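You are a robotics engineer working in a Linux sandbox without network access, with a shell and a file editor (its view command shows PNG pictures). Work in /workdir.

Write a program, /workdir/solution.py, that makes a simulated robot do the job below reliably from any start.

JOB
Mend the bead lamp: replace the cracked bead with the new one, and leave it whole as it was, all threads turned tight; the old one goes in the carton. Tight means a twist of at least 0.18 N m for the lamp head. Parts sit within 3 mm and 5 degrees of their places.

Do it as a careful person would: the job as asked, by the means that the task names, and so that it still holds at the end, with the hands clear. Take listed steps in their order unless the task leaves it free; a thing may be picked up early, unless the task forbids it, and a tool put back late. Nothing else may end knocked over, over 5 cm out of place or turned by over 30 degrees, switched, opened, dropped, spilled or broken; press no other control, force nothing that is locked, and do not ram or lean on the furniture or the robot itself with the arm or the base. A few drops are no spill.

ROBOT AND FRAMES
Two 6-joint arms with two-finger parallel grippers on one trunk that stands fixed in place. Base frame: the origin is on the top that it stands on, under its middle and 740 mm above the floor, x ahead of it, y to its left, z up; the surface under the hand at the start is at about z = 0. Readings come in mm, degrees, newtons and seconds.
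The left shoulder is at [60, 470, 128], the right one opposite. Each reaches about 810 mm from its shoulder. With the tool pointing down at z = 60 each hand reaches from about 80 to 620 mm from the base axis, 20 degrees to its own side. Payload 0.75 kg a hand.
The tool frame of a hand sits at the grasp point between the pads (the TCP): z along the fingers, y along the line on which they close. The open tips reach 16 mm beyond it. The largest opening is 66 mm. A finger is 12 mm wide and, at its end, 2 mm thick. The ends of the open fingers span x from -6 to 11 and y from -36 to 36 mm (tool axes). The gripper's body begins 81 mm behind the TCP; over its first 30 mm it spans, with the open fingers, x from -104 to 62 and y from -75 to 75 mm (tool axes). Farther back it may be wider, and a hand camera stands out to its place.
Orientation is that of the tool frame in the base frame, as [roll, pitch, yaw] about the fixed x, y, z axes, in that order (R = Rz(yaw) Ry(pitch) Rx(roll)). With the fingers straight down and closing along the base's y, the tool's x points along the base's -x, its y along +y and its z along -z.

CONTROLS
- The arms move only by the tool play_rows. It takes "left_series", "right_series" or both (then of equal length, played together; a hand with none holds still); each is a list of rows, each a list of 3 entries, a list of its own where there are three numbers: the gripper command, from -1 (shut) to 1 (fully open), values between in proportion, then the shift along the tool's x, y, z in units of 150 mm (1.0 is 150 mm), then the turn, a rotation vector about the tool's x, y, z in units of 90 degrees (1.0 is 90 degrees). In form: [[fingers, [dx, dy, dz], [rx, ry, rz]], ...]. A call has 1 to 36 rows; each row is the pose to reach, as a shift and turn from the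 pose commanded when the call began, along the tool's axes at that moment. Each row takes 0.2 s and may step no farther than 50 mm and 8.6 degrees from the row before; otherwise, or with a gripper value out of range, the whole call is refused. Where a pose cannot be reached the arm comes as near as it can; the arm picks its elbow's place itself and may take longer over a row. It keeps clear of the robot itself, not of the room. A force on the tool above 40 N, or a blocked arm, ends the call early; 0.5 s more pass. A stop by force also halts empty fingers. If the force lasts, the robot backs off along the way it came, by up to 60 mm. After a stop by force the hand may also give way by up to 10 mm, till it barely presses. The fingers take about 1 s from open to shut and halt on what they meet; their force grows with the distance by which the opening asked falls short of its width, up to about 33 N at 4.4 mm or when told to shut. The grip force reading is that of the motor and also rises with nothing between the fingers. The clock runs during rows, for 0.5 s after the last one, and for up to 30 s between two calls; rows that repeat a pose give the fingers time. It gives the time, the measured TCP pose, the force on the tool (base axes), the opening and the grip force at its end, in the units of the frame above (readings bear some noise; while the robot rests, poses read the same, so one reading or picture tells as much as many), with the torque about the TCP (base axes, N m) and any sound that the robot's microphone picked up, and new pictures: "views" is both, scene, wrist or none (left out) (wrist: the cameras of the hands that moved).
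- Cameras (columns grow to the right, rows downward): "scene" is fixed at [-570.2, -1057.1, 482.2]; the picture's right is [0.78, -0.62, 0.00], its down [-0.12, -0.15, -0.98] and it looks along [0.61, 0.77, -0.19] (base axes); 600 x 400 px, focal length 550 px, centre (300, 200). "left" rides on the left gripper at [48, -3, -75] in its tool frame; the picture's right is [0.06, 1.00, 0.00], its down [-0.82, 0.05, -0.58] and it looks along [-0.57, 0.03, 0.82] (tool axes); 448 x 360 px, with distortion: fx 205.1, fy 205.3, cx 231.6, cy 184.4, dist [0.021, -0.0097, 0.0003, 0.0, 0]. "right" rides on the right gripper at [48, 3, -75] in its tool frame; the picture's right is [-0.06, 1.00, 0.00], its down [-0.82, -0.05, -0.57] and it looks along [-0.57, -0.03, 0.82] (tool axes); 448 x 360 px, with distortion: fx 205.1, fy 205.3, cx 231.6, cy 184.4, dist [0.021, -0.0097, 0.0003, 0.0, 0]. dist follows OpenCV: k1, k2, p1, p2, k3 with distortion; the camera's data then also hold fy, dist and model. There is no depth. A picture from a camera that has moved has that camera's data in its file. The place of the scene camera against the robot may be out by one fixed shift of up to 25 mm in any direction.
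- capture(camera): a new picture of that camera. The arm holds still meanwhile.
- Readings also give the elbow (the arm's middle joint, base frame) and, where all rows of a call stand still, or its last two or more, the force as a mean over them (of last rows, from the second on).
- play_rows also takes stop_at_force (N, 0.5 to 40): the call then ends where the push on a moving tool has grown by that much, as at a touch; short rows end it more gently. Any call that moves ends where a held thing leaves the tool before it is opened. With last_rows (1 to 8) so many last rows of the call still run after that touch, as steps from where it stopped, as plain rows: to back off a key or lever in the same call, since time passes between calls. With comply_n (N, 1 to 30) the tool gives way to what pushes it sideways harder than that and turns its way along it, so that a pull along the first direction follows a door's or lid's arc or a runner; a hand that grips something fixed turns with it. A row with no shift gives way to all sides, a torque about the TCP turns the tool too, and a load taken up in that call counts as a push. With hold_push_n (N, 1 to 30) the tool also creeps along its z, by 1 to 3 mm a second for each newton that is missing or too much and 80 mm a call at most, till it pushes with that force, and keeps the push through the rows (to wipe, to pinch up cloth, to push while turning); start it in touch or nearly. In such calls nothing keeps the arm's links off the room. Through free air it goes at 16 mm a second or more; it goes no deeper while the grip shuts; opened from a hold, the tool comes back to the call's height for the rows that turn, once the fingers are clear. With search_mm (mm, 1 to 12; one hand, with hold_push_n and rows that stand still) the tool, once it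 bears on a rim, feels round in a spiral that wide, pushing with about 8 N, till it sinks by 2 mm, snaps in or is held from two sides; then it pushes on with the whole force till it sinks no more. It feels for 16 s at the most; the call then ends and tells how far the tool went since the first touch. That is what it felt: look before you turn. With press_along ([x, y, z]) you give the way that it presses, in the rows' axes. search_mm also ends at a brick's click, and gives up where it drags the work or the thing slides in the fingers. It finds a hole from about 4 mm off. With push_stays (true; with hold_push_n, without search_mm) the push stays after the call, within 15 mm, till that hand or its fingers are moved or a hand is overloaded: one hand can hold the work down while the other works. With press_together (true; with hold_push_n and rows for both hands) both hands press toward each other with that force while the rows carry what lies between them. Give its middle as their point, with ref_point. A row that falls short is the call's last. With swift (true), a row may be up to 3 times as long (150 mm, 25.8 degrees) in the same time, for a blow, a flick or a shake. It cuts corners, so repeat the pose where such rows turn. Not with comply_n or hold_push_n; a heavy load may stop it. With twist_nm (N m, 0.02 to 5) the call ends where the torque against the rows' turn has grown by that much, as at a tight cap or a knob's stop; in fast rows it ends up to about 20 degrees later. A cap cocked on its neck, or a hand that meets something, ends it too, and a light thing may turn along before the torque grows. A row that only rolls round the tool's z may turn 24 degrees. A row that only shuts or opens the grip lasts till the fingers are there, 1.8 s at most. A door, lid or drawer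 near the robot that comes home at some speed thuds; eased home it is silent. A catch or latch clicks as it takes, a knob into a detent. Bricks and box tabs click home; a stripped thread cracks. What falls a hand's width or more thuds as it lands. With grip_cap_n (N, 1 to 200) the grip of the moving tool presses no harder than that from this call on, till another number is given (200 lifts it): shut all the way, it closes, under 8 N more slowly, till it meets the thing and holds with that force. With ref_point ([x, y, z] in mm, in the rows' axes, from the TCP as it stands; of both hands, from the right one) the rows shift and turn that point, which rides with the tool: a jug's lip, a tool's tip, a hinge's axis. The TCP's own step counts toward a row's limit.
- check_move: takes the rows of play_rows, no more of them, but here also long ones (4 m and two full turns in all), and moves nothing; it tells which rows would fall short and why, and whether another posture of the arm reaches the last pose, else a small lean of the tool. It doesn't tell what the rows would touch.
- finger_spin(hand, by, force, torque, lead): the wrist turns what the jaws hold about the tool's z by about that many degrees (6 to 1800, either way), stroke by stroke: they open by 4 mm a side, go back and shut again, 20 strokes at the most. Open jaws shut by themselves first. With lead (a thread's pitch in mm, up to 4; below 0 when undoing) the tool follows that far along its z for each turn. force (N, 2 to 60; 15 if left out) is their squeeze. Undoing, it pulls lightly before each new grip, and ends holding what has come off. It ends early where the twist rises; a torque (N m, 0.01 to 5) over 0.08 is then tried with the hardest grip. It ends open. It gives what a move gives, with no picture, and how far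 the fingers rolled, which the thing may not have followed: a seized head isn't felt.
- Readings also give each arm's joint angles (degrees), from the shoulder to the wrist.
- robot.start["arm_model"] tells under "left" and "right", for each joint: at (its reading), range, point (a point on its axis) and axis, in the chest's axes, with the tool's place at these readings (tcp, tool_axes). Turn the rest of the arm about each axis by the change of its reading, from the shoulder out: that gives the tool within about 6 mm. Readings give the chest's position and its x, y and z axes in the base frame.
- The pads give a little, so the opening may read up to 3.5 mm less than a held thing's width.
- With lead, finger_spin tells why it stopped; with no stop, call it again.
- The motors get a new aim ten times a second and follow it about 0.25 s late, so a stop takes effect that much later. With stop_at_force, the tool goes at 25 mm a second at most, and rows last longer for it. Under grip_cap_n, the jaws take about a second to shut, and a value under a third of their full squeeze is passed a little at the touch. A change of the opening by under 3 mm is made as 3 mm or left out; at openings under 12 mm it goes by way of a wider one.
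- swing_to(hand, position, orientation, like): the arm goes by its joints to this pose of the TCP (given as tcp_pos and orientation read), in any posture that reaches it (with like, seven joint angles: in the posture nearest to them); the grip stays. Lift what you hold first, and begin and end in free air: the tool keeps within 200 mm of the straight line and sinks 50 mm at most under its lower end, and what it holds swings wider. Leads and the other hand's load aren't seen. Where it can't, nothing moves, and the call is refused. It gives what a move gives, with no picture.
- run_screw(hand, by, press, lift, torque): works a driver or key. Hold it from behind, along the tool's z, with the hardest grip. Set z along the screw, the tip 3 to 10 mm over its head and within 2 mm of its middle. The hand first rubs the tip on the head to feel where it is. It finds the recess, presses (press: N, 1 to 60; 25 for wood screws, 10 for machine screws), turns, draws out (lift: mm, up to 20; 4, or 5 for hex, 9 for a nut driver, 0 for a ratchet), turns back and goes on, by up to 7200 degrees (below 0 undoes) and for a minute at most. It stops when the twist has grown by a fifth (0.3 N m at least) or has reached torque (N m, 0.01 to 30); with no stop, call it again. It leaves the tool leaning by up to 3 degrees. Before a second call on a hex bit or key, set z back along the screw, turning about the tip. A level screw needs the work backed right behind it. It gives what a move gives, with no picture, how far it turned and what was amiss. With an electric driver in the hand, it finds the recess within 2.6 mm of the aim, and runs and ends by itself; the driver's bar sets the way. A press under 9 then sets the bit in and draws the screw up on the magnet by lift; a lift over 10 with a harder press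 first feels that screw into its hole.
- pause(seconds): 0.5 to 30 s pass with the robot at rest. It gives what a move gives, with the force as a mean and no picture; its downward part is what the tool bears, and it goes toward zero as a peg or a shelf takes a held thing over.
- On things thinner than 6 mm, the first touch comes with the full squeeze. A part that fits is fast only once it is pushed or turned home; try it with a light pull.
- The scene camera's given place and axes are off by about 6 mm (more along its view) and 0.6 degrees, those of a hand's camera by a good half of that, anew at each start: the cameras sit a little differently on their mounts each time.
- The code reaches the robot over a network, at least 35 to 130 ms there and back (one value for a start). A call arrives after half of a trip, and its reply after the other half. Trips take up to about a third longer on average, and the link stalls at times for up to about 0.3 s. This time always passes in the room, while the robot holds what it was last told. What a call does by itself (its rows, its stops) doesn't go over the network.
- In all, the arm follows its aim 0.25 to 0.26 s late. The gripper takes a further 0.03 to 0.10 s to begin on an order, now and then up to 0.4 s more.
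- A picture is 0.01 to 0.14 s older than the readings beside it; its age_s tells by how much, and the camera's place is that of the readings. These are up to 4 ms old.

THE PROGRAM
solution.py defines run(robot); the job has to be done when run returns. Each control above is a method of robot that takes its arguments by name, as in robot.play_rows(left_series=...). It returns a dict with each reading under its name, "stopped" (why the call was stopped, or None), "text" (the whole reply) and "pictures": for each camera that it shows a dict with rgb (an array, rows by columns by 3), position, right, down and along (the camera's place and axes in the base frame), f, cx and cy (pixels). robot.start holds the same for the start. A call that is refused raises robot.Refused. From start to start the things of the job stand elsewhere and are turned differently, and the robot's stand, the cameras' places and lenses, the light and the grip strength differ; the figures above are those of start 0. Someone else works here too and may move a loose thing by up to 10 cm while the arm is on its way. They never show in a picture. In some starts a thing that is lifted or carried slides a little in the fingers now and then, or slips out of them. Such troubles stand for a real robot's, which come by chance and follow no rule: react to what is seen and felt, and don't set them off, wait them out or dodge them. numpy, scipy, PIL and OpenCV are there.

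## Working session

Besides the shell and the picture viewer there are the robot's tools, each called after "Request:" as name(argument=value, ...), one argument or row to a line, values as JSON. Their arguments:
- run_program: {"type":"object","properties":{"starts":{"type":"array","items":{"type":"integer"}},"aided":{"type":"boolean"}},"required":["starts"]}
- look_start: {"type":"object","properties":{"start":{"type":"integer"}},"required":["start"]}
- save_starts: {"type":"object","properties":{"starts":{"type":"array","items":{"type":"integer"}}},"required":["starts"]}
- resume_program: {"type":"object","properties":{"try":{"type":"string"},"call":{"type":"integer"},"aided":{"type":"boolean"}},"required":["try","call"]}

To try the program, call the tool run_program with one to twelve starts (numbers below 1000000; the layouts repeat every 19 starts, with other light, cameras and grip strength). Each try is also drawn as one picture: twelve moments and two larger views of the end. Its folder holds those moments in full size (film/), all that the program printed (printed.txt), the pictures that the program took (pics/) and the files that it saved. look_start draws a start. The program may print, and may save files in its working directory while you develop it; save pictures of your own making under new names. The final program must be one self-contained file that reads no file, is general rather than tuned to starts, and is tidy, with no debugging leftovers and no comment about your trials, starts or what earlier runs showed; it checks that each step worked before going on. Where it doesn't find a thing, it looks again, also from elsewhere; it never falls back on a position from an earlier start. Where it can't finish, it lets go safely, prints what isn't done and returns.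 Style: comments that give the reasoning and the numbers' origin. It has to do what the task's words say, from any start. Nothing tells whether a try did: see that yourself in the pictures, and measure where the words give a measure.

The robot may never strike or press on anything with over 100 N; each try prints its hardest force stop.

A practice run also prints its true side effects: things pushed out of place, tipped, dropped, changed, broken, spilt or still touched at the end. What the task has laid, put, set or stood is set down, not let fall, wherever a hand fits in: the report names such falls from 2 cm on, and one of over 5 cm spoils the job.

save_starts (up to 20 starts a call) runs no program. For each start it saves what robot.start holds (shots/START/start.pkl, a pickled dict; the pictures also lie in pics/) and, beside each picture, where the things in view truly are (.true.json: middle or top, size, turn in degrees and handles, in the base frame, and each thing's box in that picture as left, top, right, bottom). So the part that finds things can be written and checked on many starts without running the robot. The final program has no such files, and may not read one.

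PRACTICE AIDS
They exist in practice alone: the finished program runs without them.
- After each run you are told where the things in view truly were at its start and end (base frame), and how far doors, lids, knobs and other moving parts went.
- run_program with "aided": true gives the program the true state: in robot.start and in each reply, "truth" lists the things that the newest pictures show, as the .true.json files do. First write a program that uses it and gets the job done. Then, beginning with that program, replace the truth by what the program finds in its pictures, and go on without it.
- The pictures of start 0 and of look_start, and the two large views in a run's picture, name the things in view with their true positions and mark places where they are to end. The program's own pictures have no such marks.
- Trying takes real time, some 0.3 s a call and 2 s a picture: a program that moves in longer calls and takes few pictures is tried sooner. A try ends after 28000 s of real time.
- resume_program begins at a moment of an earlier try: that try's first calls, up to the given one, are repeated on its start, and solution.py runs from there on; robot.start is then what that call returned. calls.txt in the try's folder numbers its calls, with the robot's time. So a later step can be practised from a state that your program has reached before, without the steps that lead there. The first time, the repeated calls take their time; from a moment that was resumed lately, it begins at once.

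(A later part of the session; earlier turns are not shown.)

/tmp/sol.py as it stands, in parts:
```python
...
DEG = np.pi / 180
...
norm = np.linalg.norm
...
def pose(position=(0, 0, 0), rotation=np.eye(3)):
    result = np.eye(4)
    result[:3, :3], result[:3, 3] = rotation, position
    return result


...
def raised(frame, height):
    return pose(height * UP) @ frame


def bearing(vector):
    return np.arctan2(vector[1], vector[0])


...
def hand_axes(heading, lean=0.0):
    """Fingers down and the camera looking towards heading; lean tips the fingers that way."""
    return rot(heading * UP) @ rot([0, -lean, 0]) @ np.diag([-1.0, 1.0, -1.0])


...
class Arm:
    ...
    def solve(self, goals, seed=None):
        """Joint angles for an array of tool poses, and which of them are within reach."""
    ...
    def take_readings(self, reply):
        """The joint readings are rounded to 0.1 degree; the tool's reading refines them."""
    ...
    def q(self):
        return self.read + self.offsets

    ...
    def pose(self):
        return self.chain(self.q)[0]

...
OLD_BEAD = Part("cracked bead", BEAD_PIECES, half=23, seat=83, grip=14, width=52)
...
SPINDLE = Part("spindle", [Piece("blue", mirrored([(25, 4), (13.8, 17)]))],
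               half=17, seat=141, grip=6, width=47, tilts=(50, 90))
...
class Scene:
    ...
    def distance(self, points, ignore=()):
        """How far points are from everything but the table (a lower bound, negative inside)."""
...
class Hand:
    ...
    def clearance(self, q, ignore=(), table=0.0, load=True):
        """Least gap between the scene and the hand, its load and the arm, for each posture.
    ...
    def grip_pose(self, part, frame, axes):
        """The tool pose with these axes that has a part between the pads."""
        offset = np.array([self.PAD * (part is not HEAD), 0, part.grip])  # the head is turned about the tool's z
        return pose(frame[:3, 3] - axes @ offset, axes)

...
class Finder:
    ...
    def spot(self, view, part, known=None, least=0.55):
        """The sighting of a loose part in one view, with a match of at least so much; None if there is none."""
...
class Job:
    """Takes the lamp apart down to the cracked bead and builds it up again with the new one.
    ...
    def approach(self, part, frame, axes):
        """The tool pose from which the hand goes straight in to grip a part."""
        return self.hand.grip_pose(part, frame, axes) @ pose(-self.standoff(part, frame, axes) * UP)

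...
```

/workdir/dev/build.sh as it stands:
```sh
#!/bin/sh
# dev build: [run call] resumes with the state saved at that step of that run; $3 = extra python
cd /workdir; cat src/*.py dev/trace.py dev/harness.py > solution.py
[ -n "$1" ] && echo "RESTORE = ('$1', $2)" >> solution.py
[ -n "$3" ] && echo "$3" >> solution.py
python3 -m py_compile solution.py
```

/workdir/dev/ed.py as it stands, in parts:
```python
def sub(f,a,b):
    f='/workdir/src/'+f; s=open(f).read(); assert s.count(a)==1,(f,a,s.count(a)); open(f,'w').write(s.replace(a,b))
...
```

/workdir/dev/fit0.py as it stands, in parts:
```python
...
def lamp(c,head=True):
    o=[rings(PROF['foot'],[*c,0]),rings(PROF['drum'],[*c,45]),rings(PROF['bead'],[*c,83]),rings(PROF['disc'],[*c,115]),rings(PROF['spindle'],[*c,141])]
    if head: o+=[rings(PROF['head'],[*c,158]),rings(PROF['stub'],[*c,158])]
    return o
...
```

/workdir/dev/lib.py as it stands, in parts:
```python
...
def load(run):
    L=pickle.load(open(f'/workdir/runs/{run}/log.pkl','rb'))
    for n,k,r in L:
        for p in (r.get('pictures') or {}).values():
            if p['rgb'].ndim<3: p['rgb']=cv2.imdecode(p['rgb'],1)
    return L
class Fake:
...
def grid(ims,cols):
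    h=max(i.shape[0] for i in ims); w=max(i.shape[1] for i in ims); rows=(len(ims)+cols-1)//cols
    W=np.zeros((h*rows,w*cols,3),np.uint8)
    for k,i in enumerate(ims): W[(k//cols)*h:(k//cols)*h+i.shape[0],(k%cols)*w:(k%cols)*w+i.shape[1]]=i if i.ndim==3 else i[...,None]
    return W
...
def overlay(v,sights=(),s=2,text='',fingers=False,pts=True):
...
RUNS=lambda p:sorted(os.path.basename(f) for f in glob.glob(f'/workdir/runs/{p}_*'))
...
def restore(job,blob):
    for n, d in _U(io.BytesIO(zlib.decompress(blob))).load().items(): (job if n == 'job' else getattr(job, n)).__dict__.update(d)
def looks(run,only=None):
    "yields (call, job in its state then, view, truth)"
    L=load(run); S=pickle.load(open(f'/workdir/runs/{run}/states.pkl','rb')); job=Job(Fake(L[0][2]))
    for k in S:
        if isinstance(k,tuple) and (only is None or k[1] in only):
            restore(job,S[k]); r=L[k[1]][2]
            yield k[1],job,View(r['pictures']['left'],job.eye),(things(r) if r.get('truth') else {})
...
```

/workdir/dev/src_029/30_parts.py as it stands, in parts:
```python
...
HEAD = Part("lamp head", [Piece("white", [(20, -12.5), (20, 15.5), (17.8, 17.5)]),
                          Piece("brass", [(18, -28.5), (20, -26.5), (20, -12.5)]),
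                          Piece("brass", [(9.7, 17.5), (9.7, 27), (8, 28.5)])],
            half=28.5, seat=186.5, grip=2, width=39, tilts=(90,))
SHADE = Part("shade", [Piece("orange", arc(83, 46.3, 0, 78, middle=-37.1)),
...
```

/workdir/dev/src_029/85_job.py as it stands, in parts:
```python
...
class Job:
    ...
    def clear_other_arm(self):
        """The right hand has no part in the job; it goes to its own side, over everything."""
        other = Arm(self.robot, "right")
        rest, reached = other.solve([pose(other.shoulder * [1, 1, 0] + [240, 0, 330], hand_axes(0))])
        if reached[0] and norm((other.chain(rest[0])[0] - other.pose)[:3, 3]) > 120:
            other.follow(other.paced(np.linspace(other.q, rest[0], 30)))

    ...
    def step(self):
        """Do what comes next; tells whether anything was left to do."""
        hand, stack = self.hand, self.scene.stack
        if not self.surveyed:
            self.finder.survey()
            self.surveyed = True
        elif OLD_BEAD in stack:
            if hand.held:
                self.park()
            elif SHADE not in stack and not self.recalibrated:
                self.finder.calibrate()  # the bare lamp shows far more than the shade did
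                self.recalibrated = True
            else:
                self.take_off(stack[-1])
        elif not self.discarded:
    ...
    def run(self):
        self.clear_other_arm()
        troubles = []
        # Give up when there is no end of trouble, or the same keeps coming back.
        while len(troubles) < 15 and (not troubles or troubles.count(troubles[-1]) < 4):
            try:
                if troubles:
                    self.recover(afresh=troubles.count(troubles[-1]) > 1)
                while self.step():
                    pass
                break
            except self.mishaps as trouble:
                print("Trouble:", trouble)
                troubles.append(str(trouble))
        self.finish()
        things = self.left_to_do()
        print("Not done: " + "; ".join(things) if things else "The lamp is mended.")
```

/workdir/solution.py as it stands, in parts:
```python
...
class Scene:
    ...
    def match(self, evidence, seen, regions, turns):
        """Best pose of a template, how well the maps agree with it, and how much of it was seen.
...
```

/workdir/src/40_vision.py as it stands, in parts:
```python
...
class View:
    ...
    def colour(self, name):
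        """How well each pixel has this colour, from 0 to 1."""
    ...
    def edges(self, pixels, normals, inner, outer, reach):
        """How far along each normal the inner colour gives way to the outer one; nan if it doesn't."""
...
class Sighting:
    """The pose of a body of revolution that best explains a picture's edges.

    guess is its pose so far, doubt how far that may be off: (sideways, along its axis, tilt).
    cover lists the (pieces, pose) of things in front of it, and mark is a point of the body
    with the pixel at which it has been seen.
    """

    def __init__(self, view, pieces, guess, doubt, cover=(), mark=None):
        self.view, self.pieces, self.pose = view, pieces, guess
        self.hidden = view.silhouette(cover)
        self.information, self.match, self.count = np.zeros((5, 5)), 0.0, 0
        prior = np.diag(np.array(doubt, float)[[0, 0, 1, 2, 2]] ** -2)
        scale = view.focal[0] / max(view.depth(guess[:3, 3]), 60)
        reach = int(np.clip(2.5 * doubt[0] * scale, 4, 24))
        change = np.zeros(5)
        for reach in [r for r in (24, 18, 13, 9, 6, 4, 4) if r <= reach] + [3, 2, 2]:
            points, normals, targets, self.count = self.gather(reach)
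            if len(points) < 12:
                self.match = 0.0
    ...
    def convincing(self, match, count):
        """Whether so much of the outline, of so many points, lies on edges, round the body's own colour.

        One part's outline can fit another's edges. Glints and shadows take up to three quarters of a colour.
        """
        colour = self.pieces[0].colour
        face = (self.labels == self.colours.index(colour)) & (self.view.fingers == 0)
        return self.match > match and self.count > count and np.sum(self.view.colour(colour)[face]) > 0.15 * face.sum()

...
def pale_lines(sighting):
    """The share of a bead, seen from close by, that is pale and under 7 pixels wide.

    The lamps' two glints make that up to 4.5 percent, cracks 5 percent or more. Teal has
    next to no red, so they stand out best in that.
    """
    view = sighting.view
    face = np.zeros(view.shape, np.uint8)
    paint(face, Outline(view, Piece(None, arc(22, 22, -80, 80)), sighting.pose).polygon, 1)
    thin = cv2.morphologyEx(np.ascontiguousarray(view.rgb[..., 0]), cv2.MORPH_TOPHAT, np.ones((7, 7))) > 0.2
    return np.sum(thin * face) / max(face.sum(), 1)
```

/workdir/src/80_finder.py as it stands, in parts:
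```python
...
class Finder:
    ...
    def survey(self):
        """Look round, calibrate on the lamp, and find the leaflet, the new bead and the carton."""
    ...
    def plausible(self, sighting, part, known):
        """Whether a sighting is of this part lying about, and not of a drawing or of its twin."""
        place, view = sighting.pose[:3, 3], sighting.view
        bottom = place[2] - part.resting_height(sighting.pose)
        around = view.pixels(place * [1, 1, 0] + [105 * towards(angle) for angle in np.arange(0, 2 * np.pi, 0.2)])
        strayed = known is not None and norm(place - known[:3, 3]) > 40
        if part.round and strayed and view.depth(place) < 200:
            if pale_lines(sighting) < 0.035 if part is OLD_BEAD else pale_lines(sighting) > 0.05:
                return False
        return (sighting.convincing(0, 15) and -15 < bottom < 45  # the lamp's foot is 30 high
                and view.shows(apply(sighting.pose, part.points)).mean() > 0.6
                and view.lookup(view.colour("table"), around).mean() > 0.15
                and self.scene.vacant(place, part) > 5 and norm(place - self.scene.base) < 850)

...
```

```bash
cd /workdir && grep -n "TEST DROP" runs/030_start110/trace.txt; awk '/TEST DROP lamp head/{f=1} f' runs/030_start110/trace.txt | head -30 | cut -c1-200; echo; grep -n -B8 -m1 "cannot get" runs/030_start108/trace.txt | cut -c1-200
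```

```text
166:[126 210]   TEST DROP disc row 4 of 7
187:[140 233]   TEST DROP cracked bead row 2 of 6
276:[210 334]   TEST DROP disc row 6 of 30
372:[290 437]   TEST DROP lamp head row 5 of 7
[290 437]   TEST DROP lamp head row 5 of 7
[291 439]      SOUND ['heard: thud']
[293 442]   !! travel the lamp head slipped out of the fingers
[293 442]   !! enter the lamp head slipped out of the fingers
[293 442]   !! thread the lamp head slipped out of the fingers
[293 442] >> recover
[294 444] >> retrieve lamp head [171.6, 269.5, 216.1] False
[294 444] >> find lamp head
[295 445]    travel [174.7, 269.8, 102.0] -> [174.7, 269.8, 102.0] q [60.0, -19.0, 134.0, 0.0, 65.0, -1.0] at [176.69, 266.48, 105.11]
[296 445]    spot . lamp head [171.6, 269.5, 28.5] least=0.45 -> None [209.0, 348.0, 29.0] t180
[297 449]    travel [148.4, 312.5, 279.1] -> [148.4, 312.5, 279.1] q [60.0, -34.0, 111.0, 0.0, 102.0, -1.0] at [148.41, 315.79, 279.09]
[298 449]    spot . lamp head [171.6, 269.5, 28.5] least=0.45 -> None [209.0, 348.0, 29.0] t180
[299 451]    travel [109.3, 286.4, 350.0] -> [109.3, 286.4, 350.0] q [75.0, -26.0, 92.0, -0.0, 115.0, -0.0] at [111.28, 285.68, 346.85]
[300 451]    spot . lamp head [171.6, 269.5, 28.5] least=0.45 -> None [209.0, 348.0, 29.0] t180
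[301 455]    travel [232.3, 389.6, 350.0] -> [232.3, 389.6, 350.0] q [25.0, -27.0, 91.0, 1.0, 115.0, 0.0] at [229.25, 386.9, 354.04]
[302 455]    spot . lamp head [171.6, 269.5, 28.5] least=0.45 -> None [209.0, 348.0, 29.0] t180
[303 458]    travel [173.0, 159.8, 330.0] -> [173.0, 159.8, 330.0] q [69.0, -12.0, 87.0, 0.0, 92.0, -1.0] at [174.54, 160.56, 321.57]
[304 458]    spot . lamp head [171.6, 269.5, 28.5] least=0.45 -> None -
[305 461]    travel [312.9, 257.8, 330.0] -> [312.9, 257.8, 330.0] q [40.0, -13.0, 85.0, 0.0, 93.0, 0.0] at [312.62, 257.39, 333.48]
[306 461]    spot . lamp head [171.6, 269.5, 28.5] least=0.45 -> None -
[307 466]    travel [232.3, 550.2, 350.0] -> [232.3, 550.2, 350.0] q [-25.0, -27.0, 92.0, 0.0, 115.0, 0.0] at [231.87, 547.76, 348.76]
[308 466]    spot . lamp head [171.6, 269.5, 28.5] least=0.45 -> None [209.0, 348.0, 29.0] t180
[309 472]    travel [2.8, 144.9, 330.0] -> [2.8, 144.9, 330.0] q [99.0, -13.0, 86.0, 0.0, 92.0, -1.0] at [5.38, 145.97, 327.03]
[310 472]    spot . lamp head [171.6, 269.5, 28.5] least=0.45 -> None -
[313 481]    travel [388.8, 441.1, 330.0] -> [388.8, 441.1, 330.0] q [5.0, -14.0, 86.0, 0.0, 92.0, -0.0] at [384.3, 440.73, 331.12]
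[314 481]    spot . lamp head [171.6, 269.5, 28.5] least=0.45 -> None -
[315 485]    travel [109.3, 653.4, 350.0] -> [109.3, 653.4, 350.0] q [-75.0, -28.0, 93.0, 1.0, 115.0, 0.0] at [109.51, 648.46, 347.88]
[316 485]    spot . lamp head [171.6, 269.5, 28.5] least=0.45 -> None -
[317 488]    travel [345.9, 634.9, 330.0] -> [345.9, 634.9, 330.0] q [-30.0, -12.0, 86.0, 0.0, 92.0, -1.0] at [346.33, 637.13, 326.84]
[318 488]    spot . lamp head [171.6, 269.5, 28.5] least=0.45 -> None -

278-[204 342]    spot_lamp . -> S(0.86 n240 [197.7, 173.5, 0.4] ax[0.005, 0.004, 1.0]) [192.0, 175.0, 85.0] t0
279-[204 342]    seated . disc [198.6, 174.3, 115.4] -> S(0.88 n80 [198.4, 174.0, 115.0] ax[0.005, -0.002, 1.0]) [192.0, 176.0, 115.0] t0
280-[204 342] == step ['new bead', 'disc'] held None
281-[204 342] >> fetch spindle
282-[204 342] >> find spindle
283-[206 346]    travel [183.0, 292.6, 96.0] -> [183.0, 292.6, 96.0] q [56.0, -31.0, 146.0, -0.0, 50.0, 1.0] at [183.51, 292.44, 93.31]
284-[207 346]    spot . spindle [194.9, 277.0, 16.1] least=0.45 -> S(0.94 n72 [195.3, 276.9, 16.0] ax[-0.013, 0.036, 0.999]) [188.0, 280.0, 17.0] t180
285-[207 346] >> pick_up spindle False
286:[207 346]   !! pick_up the spindle lies where the fingers cannot get at it
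```

```bash
cd /workdir && cat > /tmp/g1.py <<'EOF'
exec(open('/workdir/dev/lib.py').read())
for n,job,v,T in looks('030_start108',only=(207,)):
    job.arm.take_readings(load('030_start108')[n][2])
    sc=job.scene; print({p.name:f[:3,3] for p,f in sc.loose.items()}, sc.lamp[:3,3], job.hand.met)
    fr=pose([195.3,276.9,16]); sc.loose[SPINDLE]=fr
    part=SPINDLE; out=bearing(fr[:3,3]-sc.base)
    for h in range(-165,166,30):
        row=[]
        for lean in (0,15,-15,30,-30):
            ax=hand_axes(out+h*DEG,lean*DEG); g=job.hand.grip_pose(part,fr,ax); q,ok=job.arm.solve([g,job.approach(part,fr,ax),raised(g,60)])
            row.append('%s %5.1f %5.1f'%(''.join('-+'[int(o)] for o in ok),job.hand.clearance(q[:1],ignore=[part],table=3,load=False)[0],job.hand.clearance(q[1:2],load=False)[0]))
        print(h,' | '.join(row))
    cv2.imwrite('/tmp/cr.png',overlay(v))
EOF
python3 /tmp/g1.py; grep -n "lamp head" runs/030_start108/trace.txt | tail -8 | cut -c1-200
```

```text
118:[85 162] == step ['cracked bead', 'disc', 'spindle'] held lamp head
121:[85 162]   TEST DROP lamp head row 3 of 6
123:[88 167]   !! travel the lamp head slipped out of the fingers
124:[88 167]   !! set_down the lamp head slipped out of the fingers
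125:[88 167]   !! park the lamp head slipped out of the fingers
127:[89 168] >> retrieve lamp head [154.5, 264.2, 214.0] False
128:[89 168] >> find lamp head
130:[91 175]    spot . lamp head [154.5, 264.2, 28.5] least=0.45 -> S(0.93 n120 [145.1, 267.7, 21.3] ax[-0.302, 0.953, 0.001]) [140.0, 270.0, 20.0] t90Traceback (most recent call last):
  File "/tmp/g1.py", line 3, in <module>
    job.arm.take_readings(load('030_start108')[n][2])
    ~~~~~~~~~~~~~~~~~~~~~^^^^^^^^^^^^^^^^^^^^^^^^^^^^
  File "/workdir/src/20_arm.py", line 82, in take_readings
    turn = Rotation.from_euler("xyz", reply[side + "_orientation"], degrees=True)
                                      ~~~~~^^^^^^^^^^^^^^^^^^^^^^^
KeyError: 'left_orientation'
```

```bash
cd /workdir && sed -i '/job.arm.take_readings/d' /tmp/g1.py && python3 /tmp/g1.py; grep -n "SOUND\|STOP" runs/030_start108/trace.txt | cut -c1-150
```

```text
{'shade': array([207.49, 676.41,  36.84]), 'lamp head': array([145.14, 267.68,  21.34]), 'cracked bead': array([263.3 , -26.14,  23.42])} [198.6  174.28   0.37] None
-165 +++ -11.8   5.7 | +++ -13.4  -6.6 | +++ -15.3   6.2 | --+ -26.3  -6.7 | +++ -17.8 -11.8
-135 +++  -6.3  11.7 | +++  -6.3  14.5 | +++  -6.2   6.2 | +++  -8.1  14.3 | +++  -6.8   3.0
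-105 +++  -6.0  12.6 | +++  -5.7  14.5 | +++  -6.0  10.4 | +++  -5.3  14.3 | +++  -8.1   3.6
-75 +++  -6.0   5.7 | +++  -2.1   9.6 | +++  -9.1  -2.4 | +++  -4.0  14.7 | +++ -20.7 -16.5
-45 +++ -20.3  -4.1 | +++ -19.8   6.2 | +++ -24.8   0.1 | +++ -18.9   8.0 | +++ -23.1  -9.2
-15 +++ -21.7   0.4 | +++ -21.7   6.2 | +++ -21.7  -3.9 | +++ -21.7   3.0 | +++ -21.8 -13.6
15 +++ -11.8   5.7 | +++ -15.3   6.2 | +++ -15.8  -8.3 | +++ -17.8   3.0 | +++ -24.9  -8.5
45 +++  -6.3  11.7 | +++  -6.2   6.2 | +++  -6.3  14.5 | +++  -6.8   3.0 | +++  -8.1  14.3
75 +++  -6.0  12.9 | +++  -6.0  10.4 | +++  -5.7  14.5 | +++  -8.1   3.6 | +++  -5.3  14.3
105 +++  -6.0   5.7 | +++  -9.1  -2.3 | +++  -2.1   9.6 | +++ -21.5 -16.5 | +++  -4.0  14.7
135 +++ -20.3   5.7 | +++ -20.3  -9.1 | +++ -19.8   6.2 | +++ -24.4 -25.5 | +++ -18.9   8.0
165 +++ -21.7   5.7 | +++ -21.7  -9.1 | +++ -21.7   6.2 | -++ -19.9 -18.0 | +++ -21.7 -11.8
122:[86 164]      SOUND ['heard: thud']
148:[101 192]      SOUND ['heard: thud']
149:[102 193]      SOUND ['heard: thud, thud, thud']
150:[103 195]      SOUND ['heard: thud']
176:[118 220]      SOUND ['heard: thud']
```

View /tmp/cr.png

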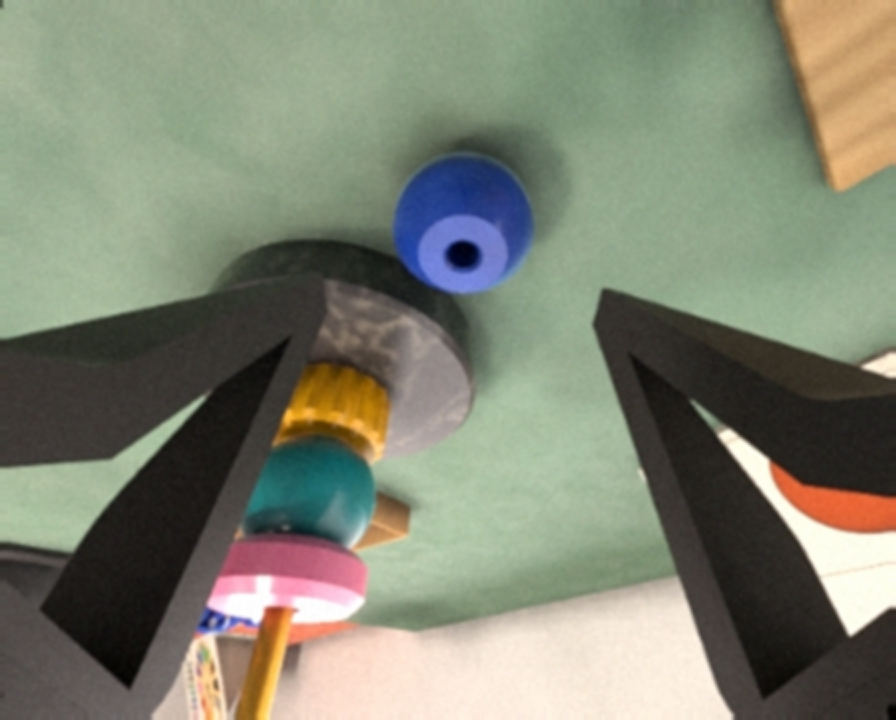

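```bash
cd /workdir && cat > /tmp/e2.py <<'EOF'
exec(open('/workdir/dev/ed.py').read())
sub('30_parts.py','grip=2, width=39, tilts=(90,))','grip=2, width=39, tilts=(90, 180))')
sub('85_job.py','''        # Give up when there is no end of trouble, or the same keeps coming back.
        while len(troubles) < 15 and (not troubles or troubles.count(troubles[-1]) < 4):''','''        # Give up when there is no end of trouble, or the same keeps coming back at one stage.
        while len(troubles) < 20 and (not troubles or troubles.count(troubles[-1]) < 5):''')
sub('85_job.py','troubles.append(str(trouble))','troubles.append((str(trouble), list(self.scene.stack)))')
EOF
python3 /tmp/e2.py; cat > /tmp/g2.py <<'EOF'
exec(open('/workdir/dev/lib.py').read())
ims=[]
for n,job,v,T in looks('030_start110',only=(296,298,300,302)):
    s=job.finder.spot(v,HEAD,None,.45); print(n,s and (s.match,s.pose[:3,3],s.pose[:3,2]))
    ims.append(overlay(v,[s] if s else [],s=1.5))
cv2.imwrite('/tmp/cr.png',grid(ims,2))
EOF
python3 /tmp/g2.py; grep -n "== step" runs/030_start110/trace.txt | tail -3; cat dev/harness.py; cat dev/multi.py
```

```text
296 (np.float64(0.9157894736842105), array([218.31, 346.78,  28.48]), array([-0.01, -0.01, -1.  ]))
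298 (np.float64(0.9069767441860465), array([219.45, 346.39,  18.4 ]), array([-0.02,  0.01, -1.  ]))
300 (np.float64(0.8974358974358975), array([219.35, 347.08,  19.65]), array([-0.01,  0.02, -1.  ]))
302 None
290:[221 352] == step ['new bead'] held None
323:[252 395] == step ['new bead', 'disc'] held None
356:[280 426] == step ['new bead', 'disc', 'spindle'] held None


# ---- development harness (not part of the final program) ----
import pickle as _pickle, time as _time, traceback as _tb, copyreg as _cr, io as _io
class _End(BaseException): pass
_PARTS = {p.name: p for p in (OLD_BEAD, NEW_BEAD, DISC, SPINDLE, HEAD, SHADE)}
class _P(_pickle.Pickler):
    def persistent_id(s, o): return o.name if isinstance(o, Part) else None
class _U(_pickle.Unpickler):
    def persistent_load(s, n): return _PARTS[n]
_MEMBERS = ('arm', 'eye', 'scene', 'hand', 'finder')
def _state(job):
    objs = dict(job=job, **{m: getattr(job, m) for m in _MEMBERS})
    d = {n: {k: v for k, v in o.__dict__.items() if k not in _MEMBERS + ('robot', 'cells', 'mishaps')} for n, o in objs.items()}
    b = _io.BytesIO(); _P(b).dump(d); return __import__('zlib').compress(b.getvalue())
def _restore(job, blob):
    for n, d in _U(_io.BytesIO(__import__('zlib').decompress(blob))).load().items(): (job if n == 'job' else getattr(job, n)).__dict__.update(d)
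_STATES = {}; _step = Job.step; _init = Job.__init__
def _st(job):
    _STATES[ROBOT.n] = _state(job); _say('== step', [p.name for p in job.scene.stack], 'held', job.hand.held and job.hand.held.name)
    if globals().get('UNTIL') and UNTIL(job): raise _End()
    return _step(job)
def _in(job, robot):
    global JOB
    _init(job, robot); JOB = job
    if globals().get('RESTORE'):
        _restore(job, _pickle.load(open('/workdir/runs/%s/states.pkl' % RESTORE[0], 'rb'))[RESTORE[1]]); job.clear_other_arm = lambda: None
        if globals().get('AFTER'): AFTER(job)
Job.step = _st; Job.__init__ = _in; _look = Eye.look
def _lk(eye):
    v = _look(eye); _STATES['look', ROBOT.n] = _state(JOB); return v
Eye.look = _lk
_state0 = _state
def _state(job):
    job.__dict__.pop('clear_other_arm', None); return _state0(job)
class _Logged:
    def __init__(s, robot):
        s._r = robot; s.start = robot.start; s.Refused = robot.Refused; s.n = 0; s.clock = 0; s.replay = []; s.log = None
        if globals().get('REPLAY'):
            s.replay = _pickle.load(open('/workdir/runs/%s/log.pkl' % REPLAY[0], 'rb'))[:REPLAY[1] + 1]; s.start = s._unpack(s.replay[0][2])
        if globals().get('RESTORE'):
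            s.log = _pickle.load(open('/workdir/runs/%s/log.pkl' % RESTORE[0], 'rb'))[:RESTORE[1] + 1]; s.start = s._unpack(s.log[0][2]); s.n = RESTORE[1]
        s.log = s.log or [('start', {}, s._pack(s.start))]; s.truth = s.log[-1][2].get('truth')
    def _pack(s, r):
        r = dict(r)
        if r.get('pictures'): r['pictures'] = {c: dict(p, rgb=cv2.imencode('.png', p['rgb'])[1]) for c, p in r['pictures'].items()}
        return r
    def _unpack(s, r):
        r = dict(r)
        if r.get('pictures'): r['pictures'] = {c: dict(p, rgb=cv2.imdecode(p['rgb'], 1)) for c, p in r['pictures'].items()}
        return r
    def __getattr__(s, name):
        def call(**k):
            s.n += 1
            if s.clock > globals().get('LIMIT', 1500): _say('TIME LIMIT'); raise _End()
            if s.n < len(s.replay):
                n0, k0, r = s.replay[s.n]
                if n0 != name or set(k0) != set(k):
                    _say('REPLAY DIVERGED', n0, name, list(k0), list(k)); raise _End()
                s.log.append(s.replay[s.n])
                if 'refused' in r: raise s.Refused(r['refused'])
                r = s._unpack(r)
            else:
                if globals().get('OFFLINE'): raise _End()
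                try: r = getattr(s._r, name)(**k)
                except s.Refused as e:
                    s.log.append((name, k, {'refused': str(e)})); _say('REFUSED', name, e); raise
                s.log.append((name, k, s._pack(r)))
            s.truth = r.get('truth', s.truth); s.clock = r.get('clock', s.clock)
            if r.get('stopped'): _say('     STOP:', r['stopped'][:170])
            extra = [l for l in r['text'].split('\n') if 'sound' in l.lower() or 'heard' in l.lower()]
            if extra: _say('     SOUND', extra)
            return r
        return call
    def thing(s, name):
        T = s.truth
        if T is None: return None
        T = T['things'] if isinstance(T, dict) else T
        for t in T:
            if t['name'] == name: return t
_inner = run
def run(robot):
    global ROBOT
    ROBOT = _Logged(robot); t0 = _time.time()
    try: _inner(ROBOT)
    except _End: print('ended at', ROBOT.n)
    except BaseException: _tb.print_exc(file=__import__('sys').stdout)
    finally:
        print('real %.0f s, cpu %.0f s, clock %.0f, calls %d, pictures %d' % (_time.time() - t0, _time.process_time(), ROBOT.clock, ROBOT.n, sum(n == 'capture' for n, k, r in ROBOT.log)))
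        d = '/tmp/' if globals().get('OFFLINE') else ''
        open(d + 'trace.txt', 'w').write('\n'.join(_LOG) + '\n'); _pickle.dump(_STATES, open(d + 'states.pkl', 'wb'))
        if not d: _pickle.dump(ROBOT.log, open('log.pkl', 'wb'))

# ---- practice only: pick the saved state that matches the moment resumed ----
_run1 = run
def run(robot):
    global RESTORE
    def gap(r):
        L = _pickle.load(open('/workdir/runs/%s/log.pkl' % r[0], 'rb'))[:r[1] + 1]
        where = lambda d: d['left_tcp_pos'] if 'left_tcp_pos' in robot.start else d['pictures']['left']['position']
        for x in L[::-1]:
            try: return norm(np.subtract(where(x[2]), where(robot.start)))
            except (KeyError, TypeError): pass
    RESTORE = min(RESTORES, key=gap); print('restore', RESTORE, gap(RESTORE))
    _run1(robot)
```

View /tmp/cr.png

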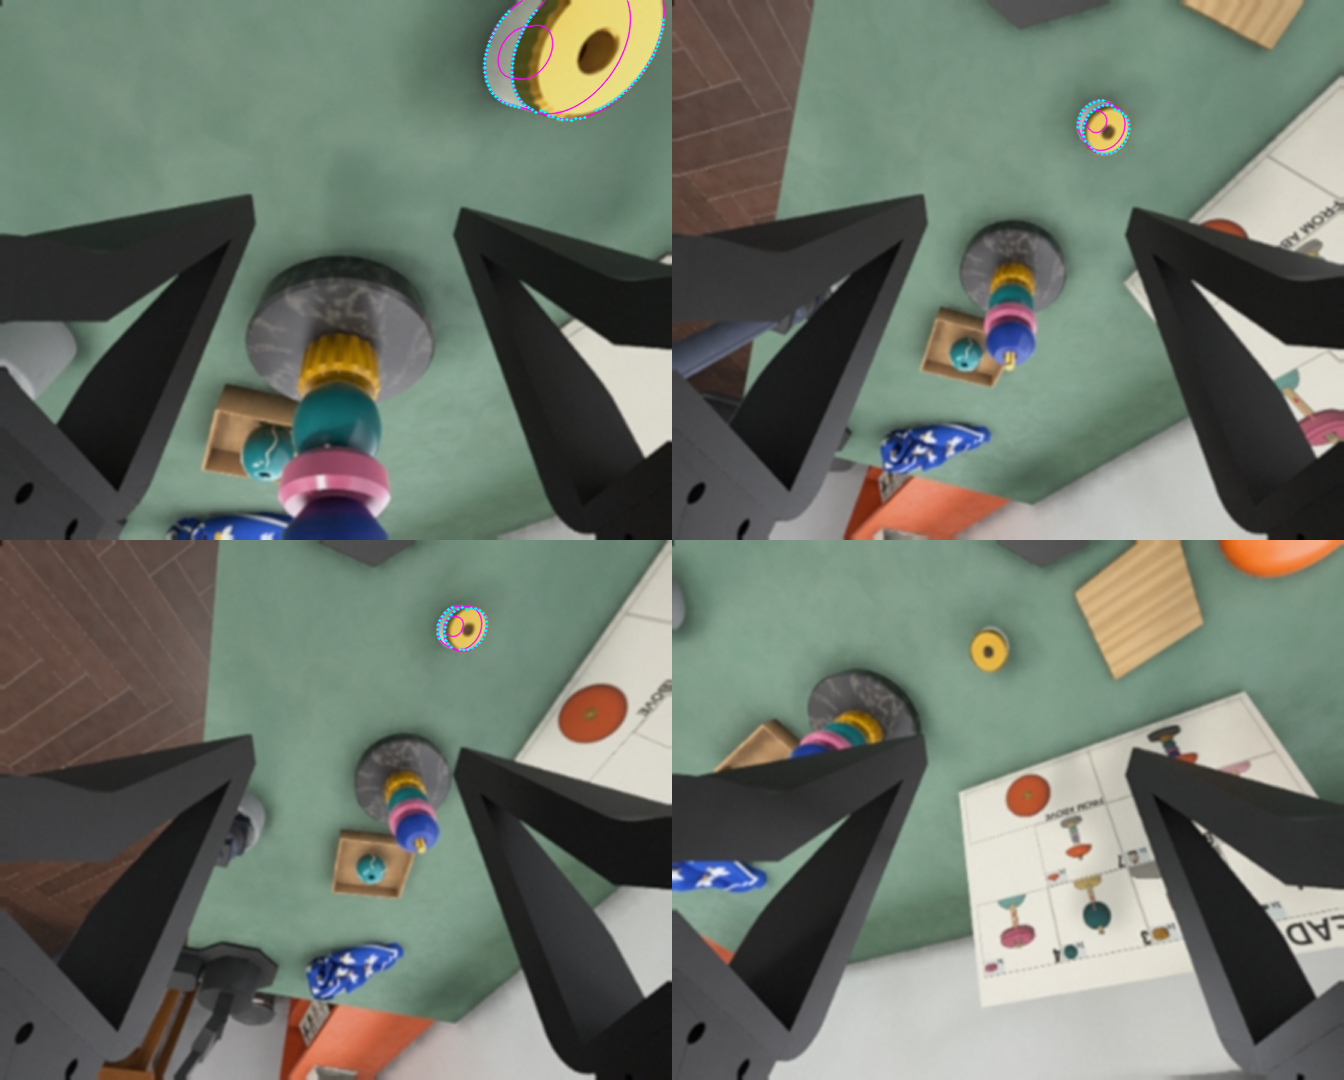

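```bash
cd /workdir && python3 - <<'EOF'
import pickle
f='/workdir/runs/030_start110/states.pkl'; S=pickle.load(open(f,'rb')); S[296]=S['look',296]; pickle.dump(S,open(f,'wb'))
EOF
dev/build.sh 030_start110 296 "
def AFTER(job): job.hand.lost=None; job.scene.loose[HEAD]=pose([171.6,269.5,28.5])
LIMIT=1200"
```

```text
(no output)
```

Request:
resume_program(
  try="030_start110",
  call=296,
  aided=true,
)

```text
start 110: the program ran to its end; ended at 672 s after 140 calls; force stops 0; side effects: none; picture: runs/031_start110/film.png
truly, at the start (base frame, mm): lamp foot middle [232.0, 147.0, 85.0], turned -103.0 degrees; yellow drum middle [232.0, 147.0, 45.0], turned -103.0 degrees; bead middle [254.0, 477.0, 31.0], turned -177.0 degrees; pink disc middle [232.0, 147.0, 115.0], turned -103.0 degrees; blue spindle middle [232.0, 147.0, 141.0], turned -103.0 degrees; dome shade middle [232.0, 147.0, 208.0], turned -103.0 degrees; cracked bead middle [232.0, 147.0, 83.0], turned -103.0 degrees; scrap tray top [252.0, -27.0, 4.0], turned -79.0 degrees; leaflet middle [474.0, 419.0, 133.0], turned -90.0 degrees; scarf middle [307.0, -371.0, 25.0], its own corners [[291.0, -389.0, 6.0], [272.0, -489.0, 36.0], [252.0, -434.0, 53.0], [410.0, -254.0, 1.0]], 25% lying open; small board middle [238.0, 519.0, 4.0], turned -78.0 degrees
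truly, at the end (base frame, mm): lamp foot middle [232.0, 148.0, 85.0], turned -103.0 degrees; yellow drum middle [232.0, 148.0, 45.0], turned -103.0 degrees; bead middle [231.0, 148.0, 83.0], turned 120.0 degrees; pink disc middle [231.0, 148.0, 115.0], turned 58.0 degrees; blue spindle middle [232.0, 149.0, 141.0], turned -106.0 degrees; dome shade middle [232.0, 149.0, 208.0], turned -103.0 degrees; cracked bead middle [247.0, -21.0, 27.0], turned -105.0 degrees; scrap tray top [252.0, -26.0, 4.0], turned -79.0 degrees; scarf middle [307.0, -371.0, 25.0], its own corners [[291.0, -389.0, 6.0], [272.0, -489.0, 36.0], [252.0, -434.0, 53.0], [410.0, -254.0, 1.0]], 25% lying open; small board middle [238.0, 519.0, 4.0], turned -78.0 degrees; leaflet middle [474.0, 419.0, 133.0], turned -90.0 degrees
The lamp is mended.
real 470 s, cpu 8 s, clock 672, calls 436, pictures 116
```

```bash
cd /workdir && for r in runs/017_* runs/016_*; do echo -n "$(basename $r) lamp $(grep -m1 'spot_lamp . -> S' $r/trace.txt | sed 's/.*) //; s/\.0//g' | cut -c1-14) "; grep ">> set_down" $r/trace.txt | sed 's/.*set_down //; s/\.0//g; s/, 0\] \./]/' | head -4 | tr '\n' ' '; echo; done; cat > /tmp/m1.py <<'EOF'
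exec(open('/workdir/dev/lib.py').read())
ims=[]
for run in RUNS('017')[:8]:
    S=pickle.load(open(f'/workdir/runs/{run}/states.pkl','rb')); job=Job(Fake(load(run)[0][2]))
    for k in [k for k in S if not isinstance(k,tuple)]:
        restore(job,S[k])
        if job.scene.stack==[OLD_BEAD] and not job.hand.held: break
    sc=job.scene
    im=np.zeros(sc.bare.shape+(3,),np.uint8); im[sc.bare>0]=(90,140,90); im[sc.distance(sc.cells)<0]=(60,60,220)
    r=norm(sc.cells-sc.base,axis=-1); im[np.abs(r-430)<2]=255; im[np.abs(r-195)<2]=255; im[np.abs(sc.cells[...,0])<2]=200
    ims.append(cv2.resize(np.ascontiguousarray(im[::-1,::-1][30:,20:-50]),None,fx=1.3,fy=1.3,interpolation=cv2.INTER_NEAREST))
cv2.imwrite('/tmp/cr.png',grid(ims,3))
EOF
python3 /tmp/m1.py
```

```text
017_start60 lamp [214, 212, 85] [172, 700] [64, 268] [352, 724] [292, 832] 
017_start66 lamp [202, 253, 85] [196, 688] [280, 100] [52, 184] [376, 712] 
017_start67 lamp [111, 202, 85] [232, 664] [256, 244] [220, 76] [412, 652] 
017_start68 lamp [199, 174, 85] [232, 664] [304, 304] [76, 268] [400, 724] 
017_start69 lamp [179, 181, 85] [172, 700] [316, 172] [280, 280] [256, 544] 
017_start70 lamp [192, 175, 85] [208, 676] [316, 280] [64, 268] [388, 712] 
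017_start71 lamp [195, 249, 85] [196, 688] [352, 196] [328, 364] [52, 208] 
017_start72 lamp [232, 147, 85] [196, 688] [184, 292] [280, 340] [88, 208] 
017_start73 lamp [174, 169, 85] [244, 652] [64, 280] [424, 664] [124, 784] 
017_start74 lamp [124, 165, 85] [172, 700] [184, 304] [280, 160] [304, 280] 
017_start75 lamp [97, 192, 85]  [136, 712] [244, 244] [244, 136] [316, 676] 
017_start79 lamp [214, 212, 85] [172, 700] [64, 256] [352, 724] [292, 832] 
016_start21 lamp [185, 27, 85]  [40, 200] [200, 600] [320, 620] [440, 620] 
016_start40 lamp [185, 27, 85]  [40, 200] [200, 600] [320, 620] [440, 620] 
016_start57 lamp [182, 175, 85] [160, 720] [40, 240] [280, 300] [240, 560] 
016_start58 lamp [96, 235, 85]  [180, 700] [220, 140] [240, 300] [320, 200] 
016_start59 lamp [185, 27, 85]  [40, 200] [200, 600] [320, 620] [440, 620] 
016_start60 lamp [214, 212, 85] [160, 720] [60, 260] [340, 740] 
016_start61 lamp [104, 234, 85] [180, 700] [260, 180] [260, 300] [360, 700] 
016_start62 lamp [135, 229, 85] [220, 680] [280, 300] [40, 680] [80, 800] 
016_start63 lamp [218, 124, 85] [240, 660] [140, 260] [420, 660] [60, 680] 
016_start64 lamp [122, 198, 85] [120, 720] [240, 300] [300, 200] [300, 720] 
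016_start65 lamp [163, 69, 85]  [160, 720] [100, 220] [220, 240] [340, 680] 
016_start78 lamp [185, 27, 85]  [40, 200] [200, 600] [320, 620] [440, 620] 
```

View /tmp/cr.png

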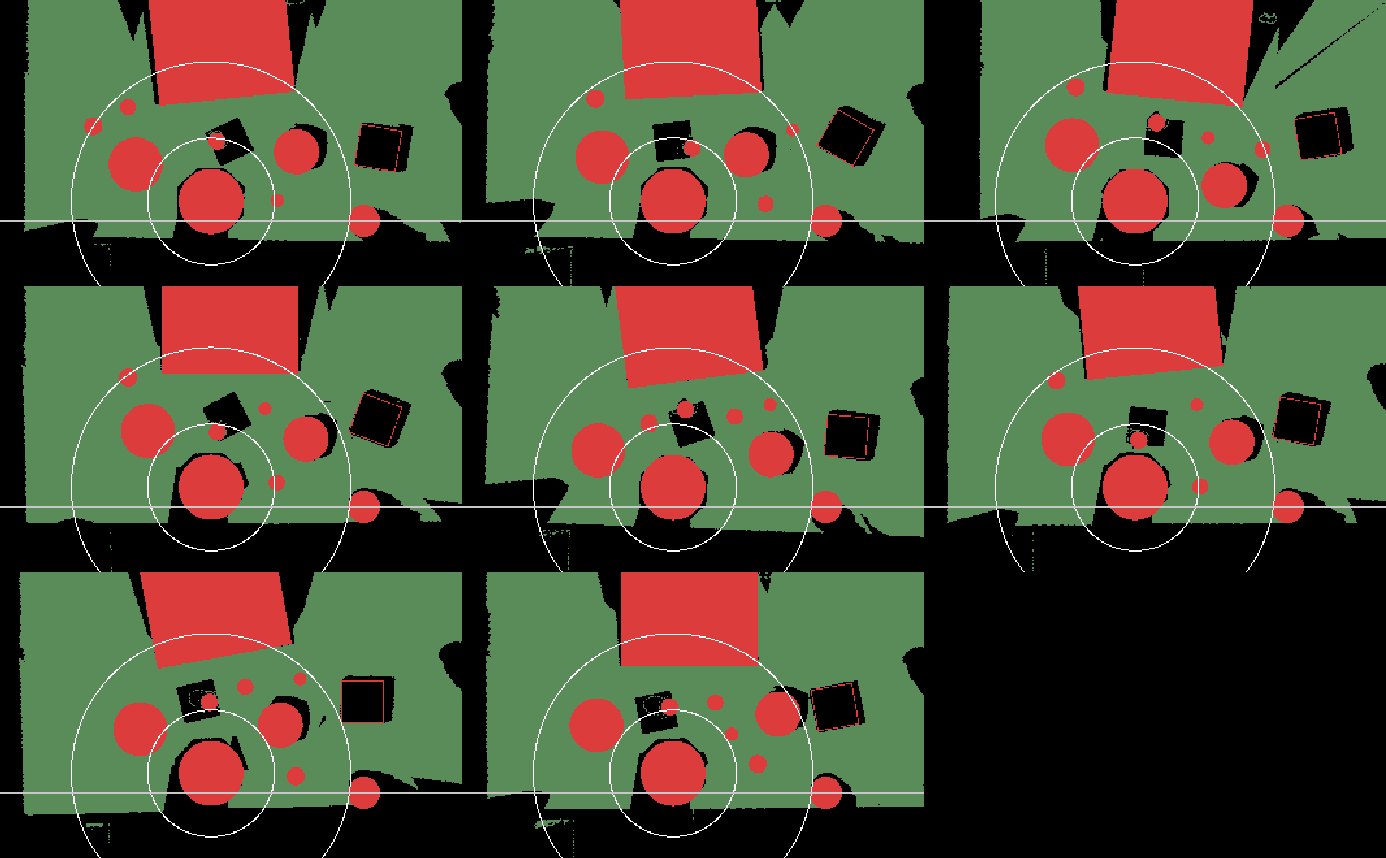

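```bash
cd /workdir && cat > /tmp/e3.py <<'EOF'
exec(open('/workdir/dev/ed.py').read())
sub('40_vision.py','''    The lamps' two glints make that up to 4.5 percent, cracks 5 percent or more. Teal has
    next to no red, so they stand out best in that.
''','''    Glints make up to 4.5 percent of it, cracks 5 percent or more. Teal has next to no red, so
    both stand out best in the red channel.
''')
sub('40_vision.py','''    with the pixel at which it has been seen.
    """
''','''    with the pixel at which it has been seen.

    count is the number of outline points in sight, and match the share of them that end up on
    an edge. A clear view of the right thing matches by 0.8 or more and clutter mostly by under
    0.5. The limits set on it lie between: the higher, the more a mistake would cost.
    """
''')
sub('40_vision.py','''        """Whether so much of the outline, of so many points, lies on edges, round the body's own colour.

        One part's outline can fit another's edges. Glints and shadows take up to three quarters of a colour.
        """
''','''        """Whether match and count exceed these, and the outline holds the body's own colour.

        One part's outline can fit another's edges, hence the colour. Glints and shadows may
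        take three quarters of it.
        """
''')
sub('80_finder.py','''            if pale_lines(sighting) < 0.035 if part is OLD_BEAD else pale_lines(sighting) > 0.05:
                return False
''','''            low, high = (0.035, 1) if part is OLD_BEAD else (0, 0.05)
            if not low <= pale_lines(sighting) <= high:
                return False
''')
sub('85_job.py','''        if not self.surveyed:
            self.finder.survey()
''','''        if not self.surveyed:
            self.clear_other_arm()
            self.finder.survey()
''')
sub('85_job.py','''        self.clear_other_arm()
        troubles = []
''','''        troubles = []
''')
EOF
python3 /tmp/e3.py; cat src/*.py > solution.py; awk 'length>120' solution.py; python3 -m pyflakes solution.py 2>&1 | head; python3 -m pycodestyle --max-line-length=120 solution.py 2>&1 | head; python3 - <<'EOF'
import re
s=open('/workdir/solution.py').read()
L=s.split('\n')
for i,l in enumerate(L):
    if re.match(r'(class|def) ',l) and not (L[i-1]=='' and (L[i-2]=='' or L[i-2].startswith('# ---'))): print('blank',i+1,l)
print(len(L)); print(re.findall(r'(?im)^.*\b(?:trial|runs?|debug|truth|open\(|tries|earlier)\b.*$',s))
EOF
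python3 dev/replay.py 017_start66 | tail -3; cat src/*.py > solution.py; md5sum solution.py; rm -rf dev/src_final1; cp -r src dev/src_final1
```

```text
python3.13: No module named pyflakes
python3.13: No module named pycodestyle
blank 665 class Wedge:
2012
['    # An orange patch may run into the board or the carton, whose hue is near it in bright light.', '                run = np.r_[0, np.cumsum(norm(np.diff(places, axis=0), axis=1))]', '                ways.append((run[-1] + 40 * len(legs), legs, run))', '            for _, legs, run in sorted(ways, key=lambda way: way[0]):', '                needed = np.minimum(spare, np.minimum(ends[0] + 0.25 * run, ends[1] + 0.25 * (run[-1] - run)))', '        self.missed = []  # hand axes with which the last tries at a loose part failed', '        """Run the head down its thread till it is snug, then slowly turn it tight."""', '    def run(self):', 'def run(robot):', '    Job(robot).run()']
ended at 128
real 7 s, cpu 8 s, clock 215, calls 128, pictures 39
6750451350ed004e6d780c97660618b6  solution.py
```

```bash
cd /workdir && sed -i '1i\\' src/50_eye.py && cat src/*.py > solution.py && sed -n 658,670p solution.py && python3 -m py_compile solution.py && rm -rf dev/src_final1 && cp -r src dev/src_final1 && md5sum solution.py
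```

```text
    """
    view = sighting.view
    face = np.zeros(view.shape, np.uint8)
    paint(face, Outline(view, Piece(None, arc(22, 22, -80, 80)), sighting.pose).polygon, 1)
    thin = cv2.morphologyEx(np.ascontiguousarray(view.rgb[..., 0]), cv2.MORPH_TOPHAT, np.ones((7, 7))) > 0.2
    return np.sum(thin * face) / max(face.sum(), 1)


class Wedge:
    """The last 30 mm of one open finger as the hand camera sees it, in tool axes."""

    colour, low, high = "finger", -13.5, 16.5
    CORNERS = np.array([(7.3, 0, high), (7.3, 2, high), (-2.5, 0, high), (14.8, 9.8, low), (-9.4, 0.9, low)])
bdd3ad94cc90f61e0c3c922f780b0815  solution.py
```

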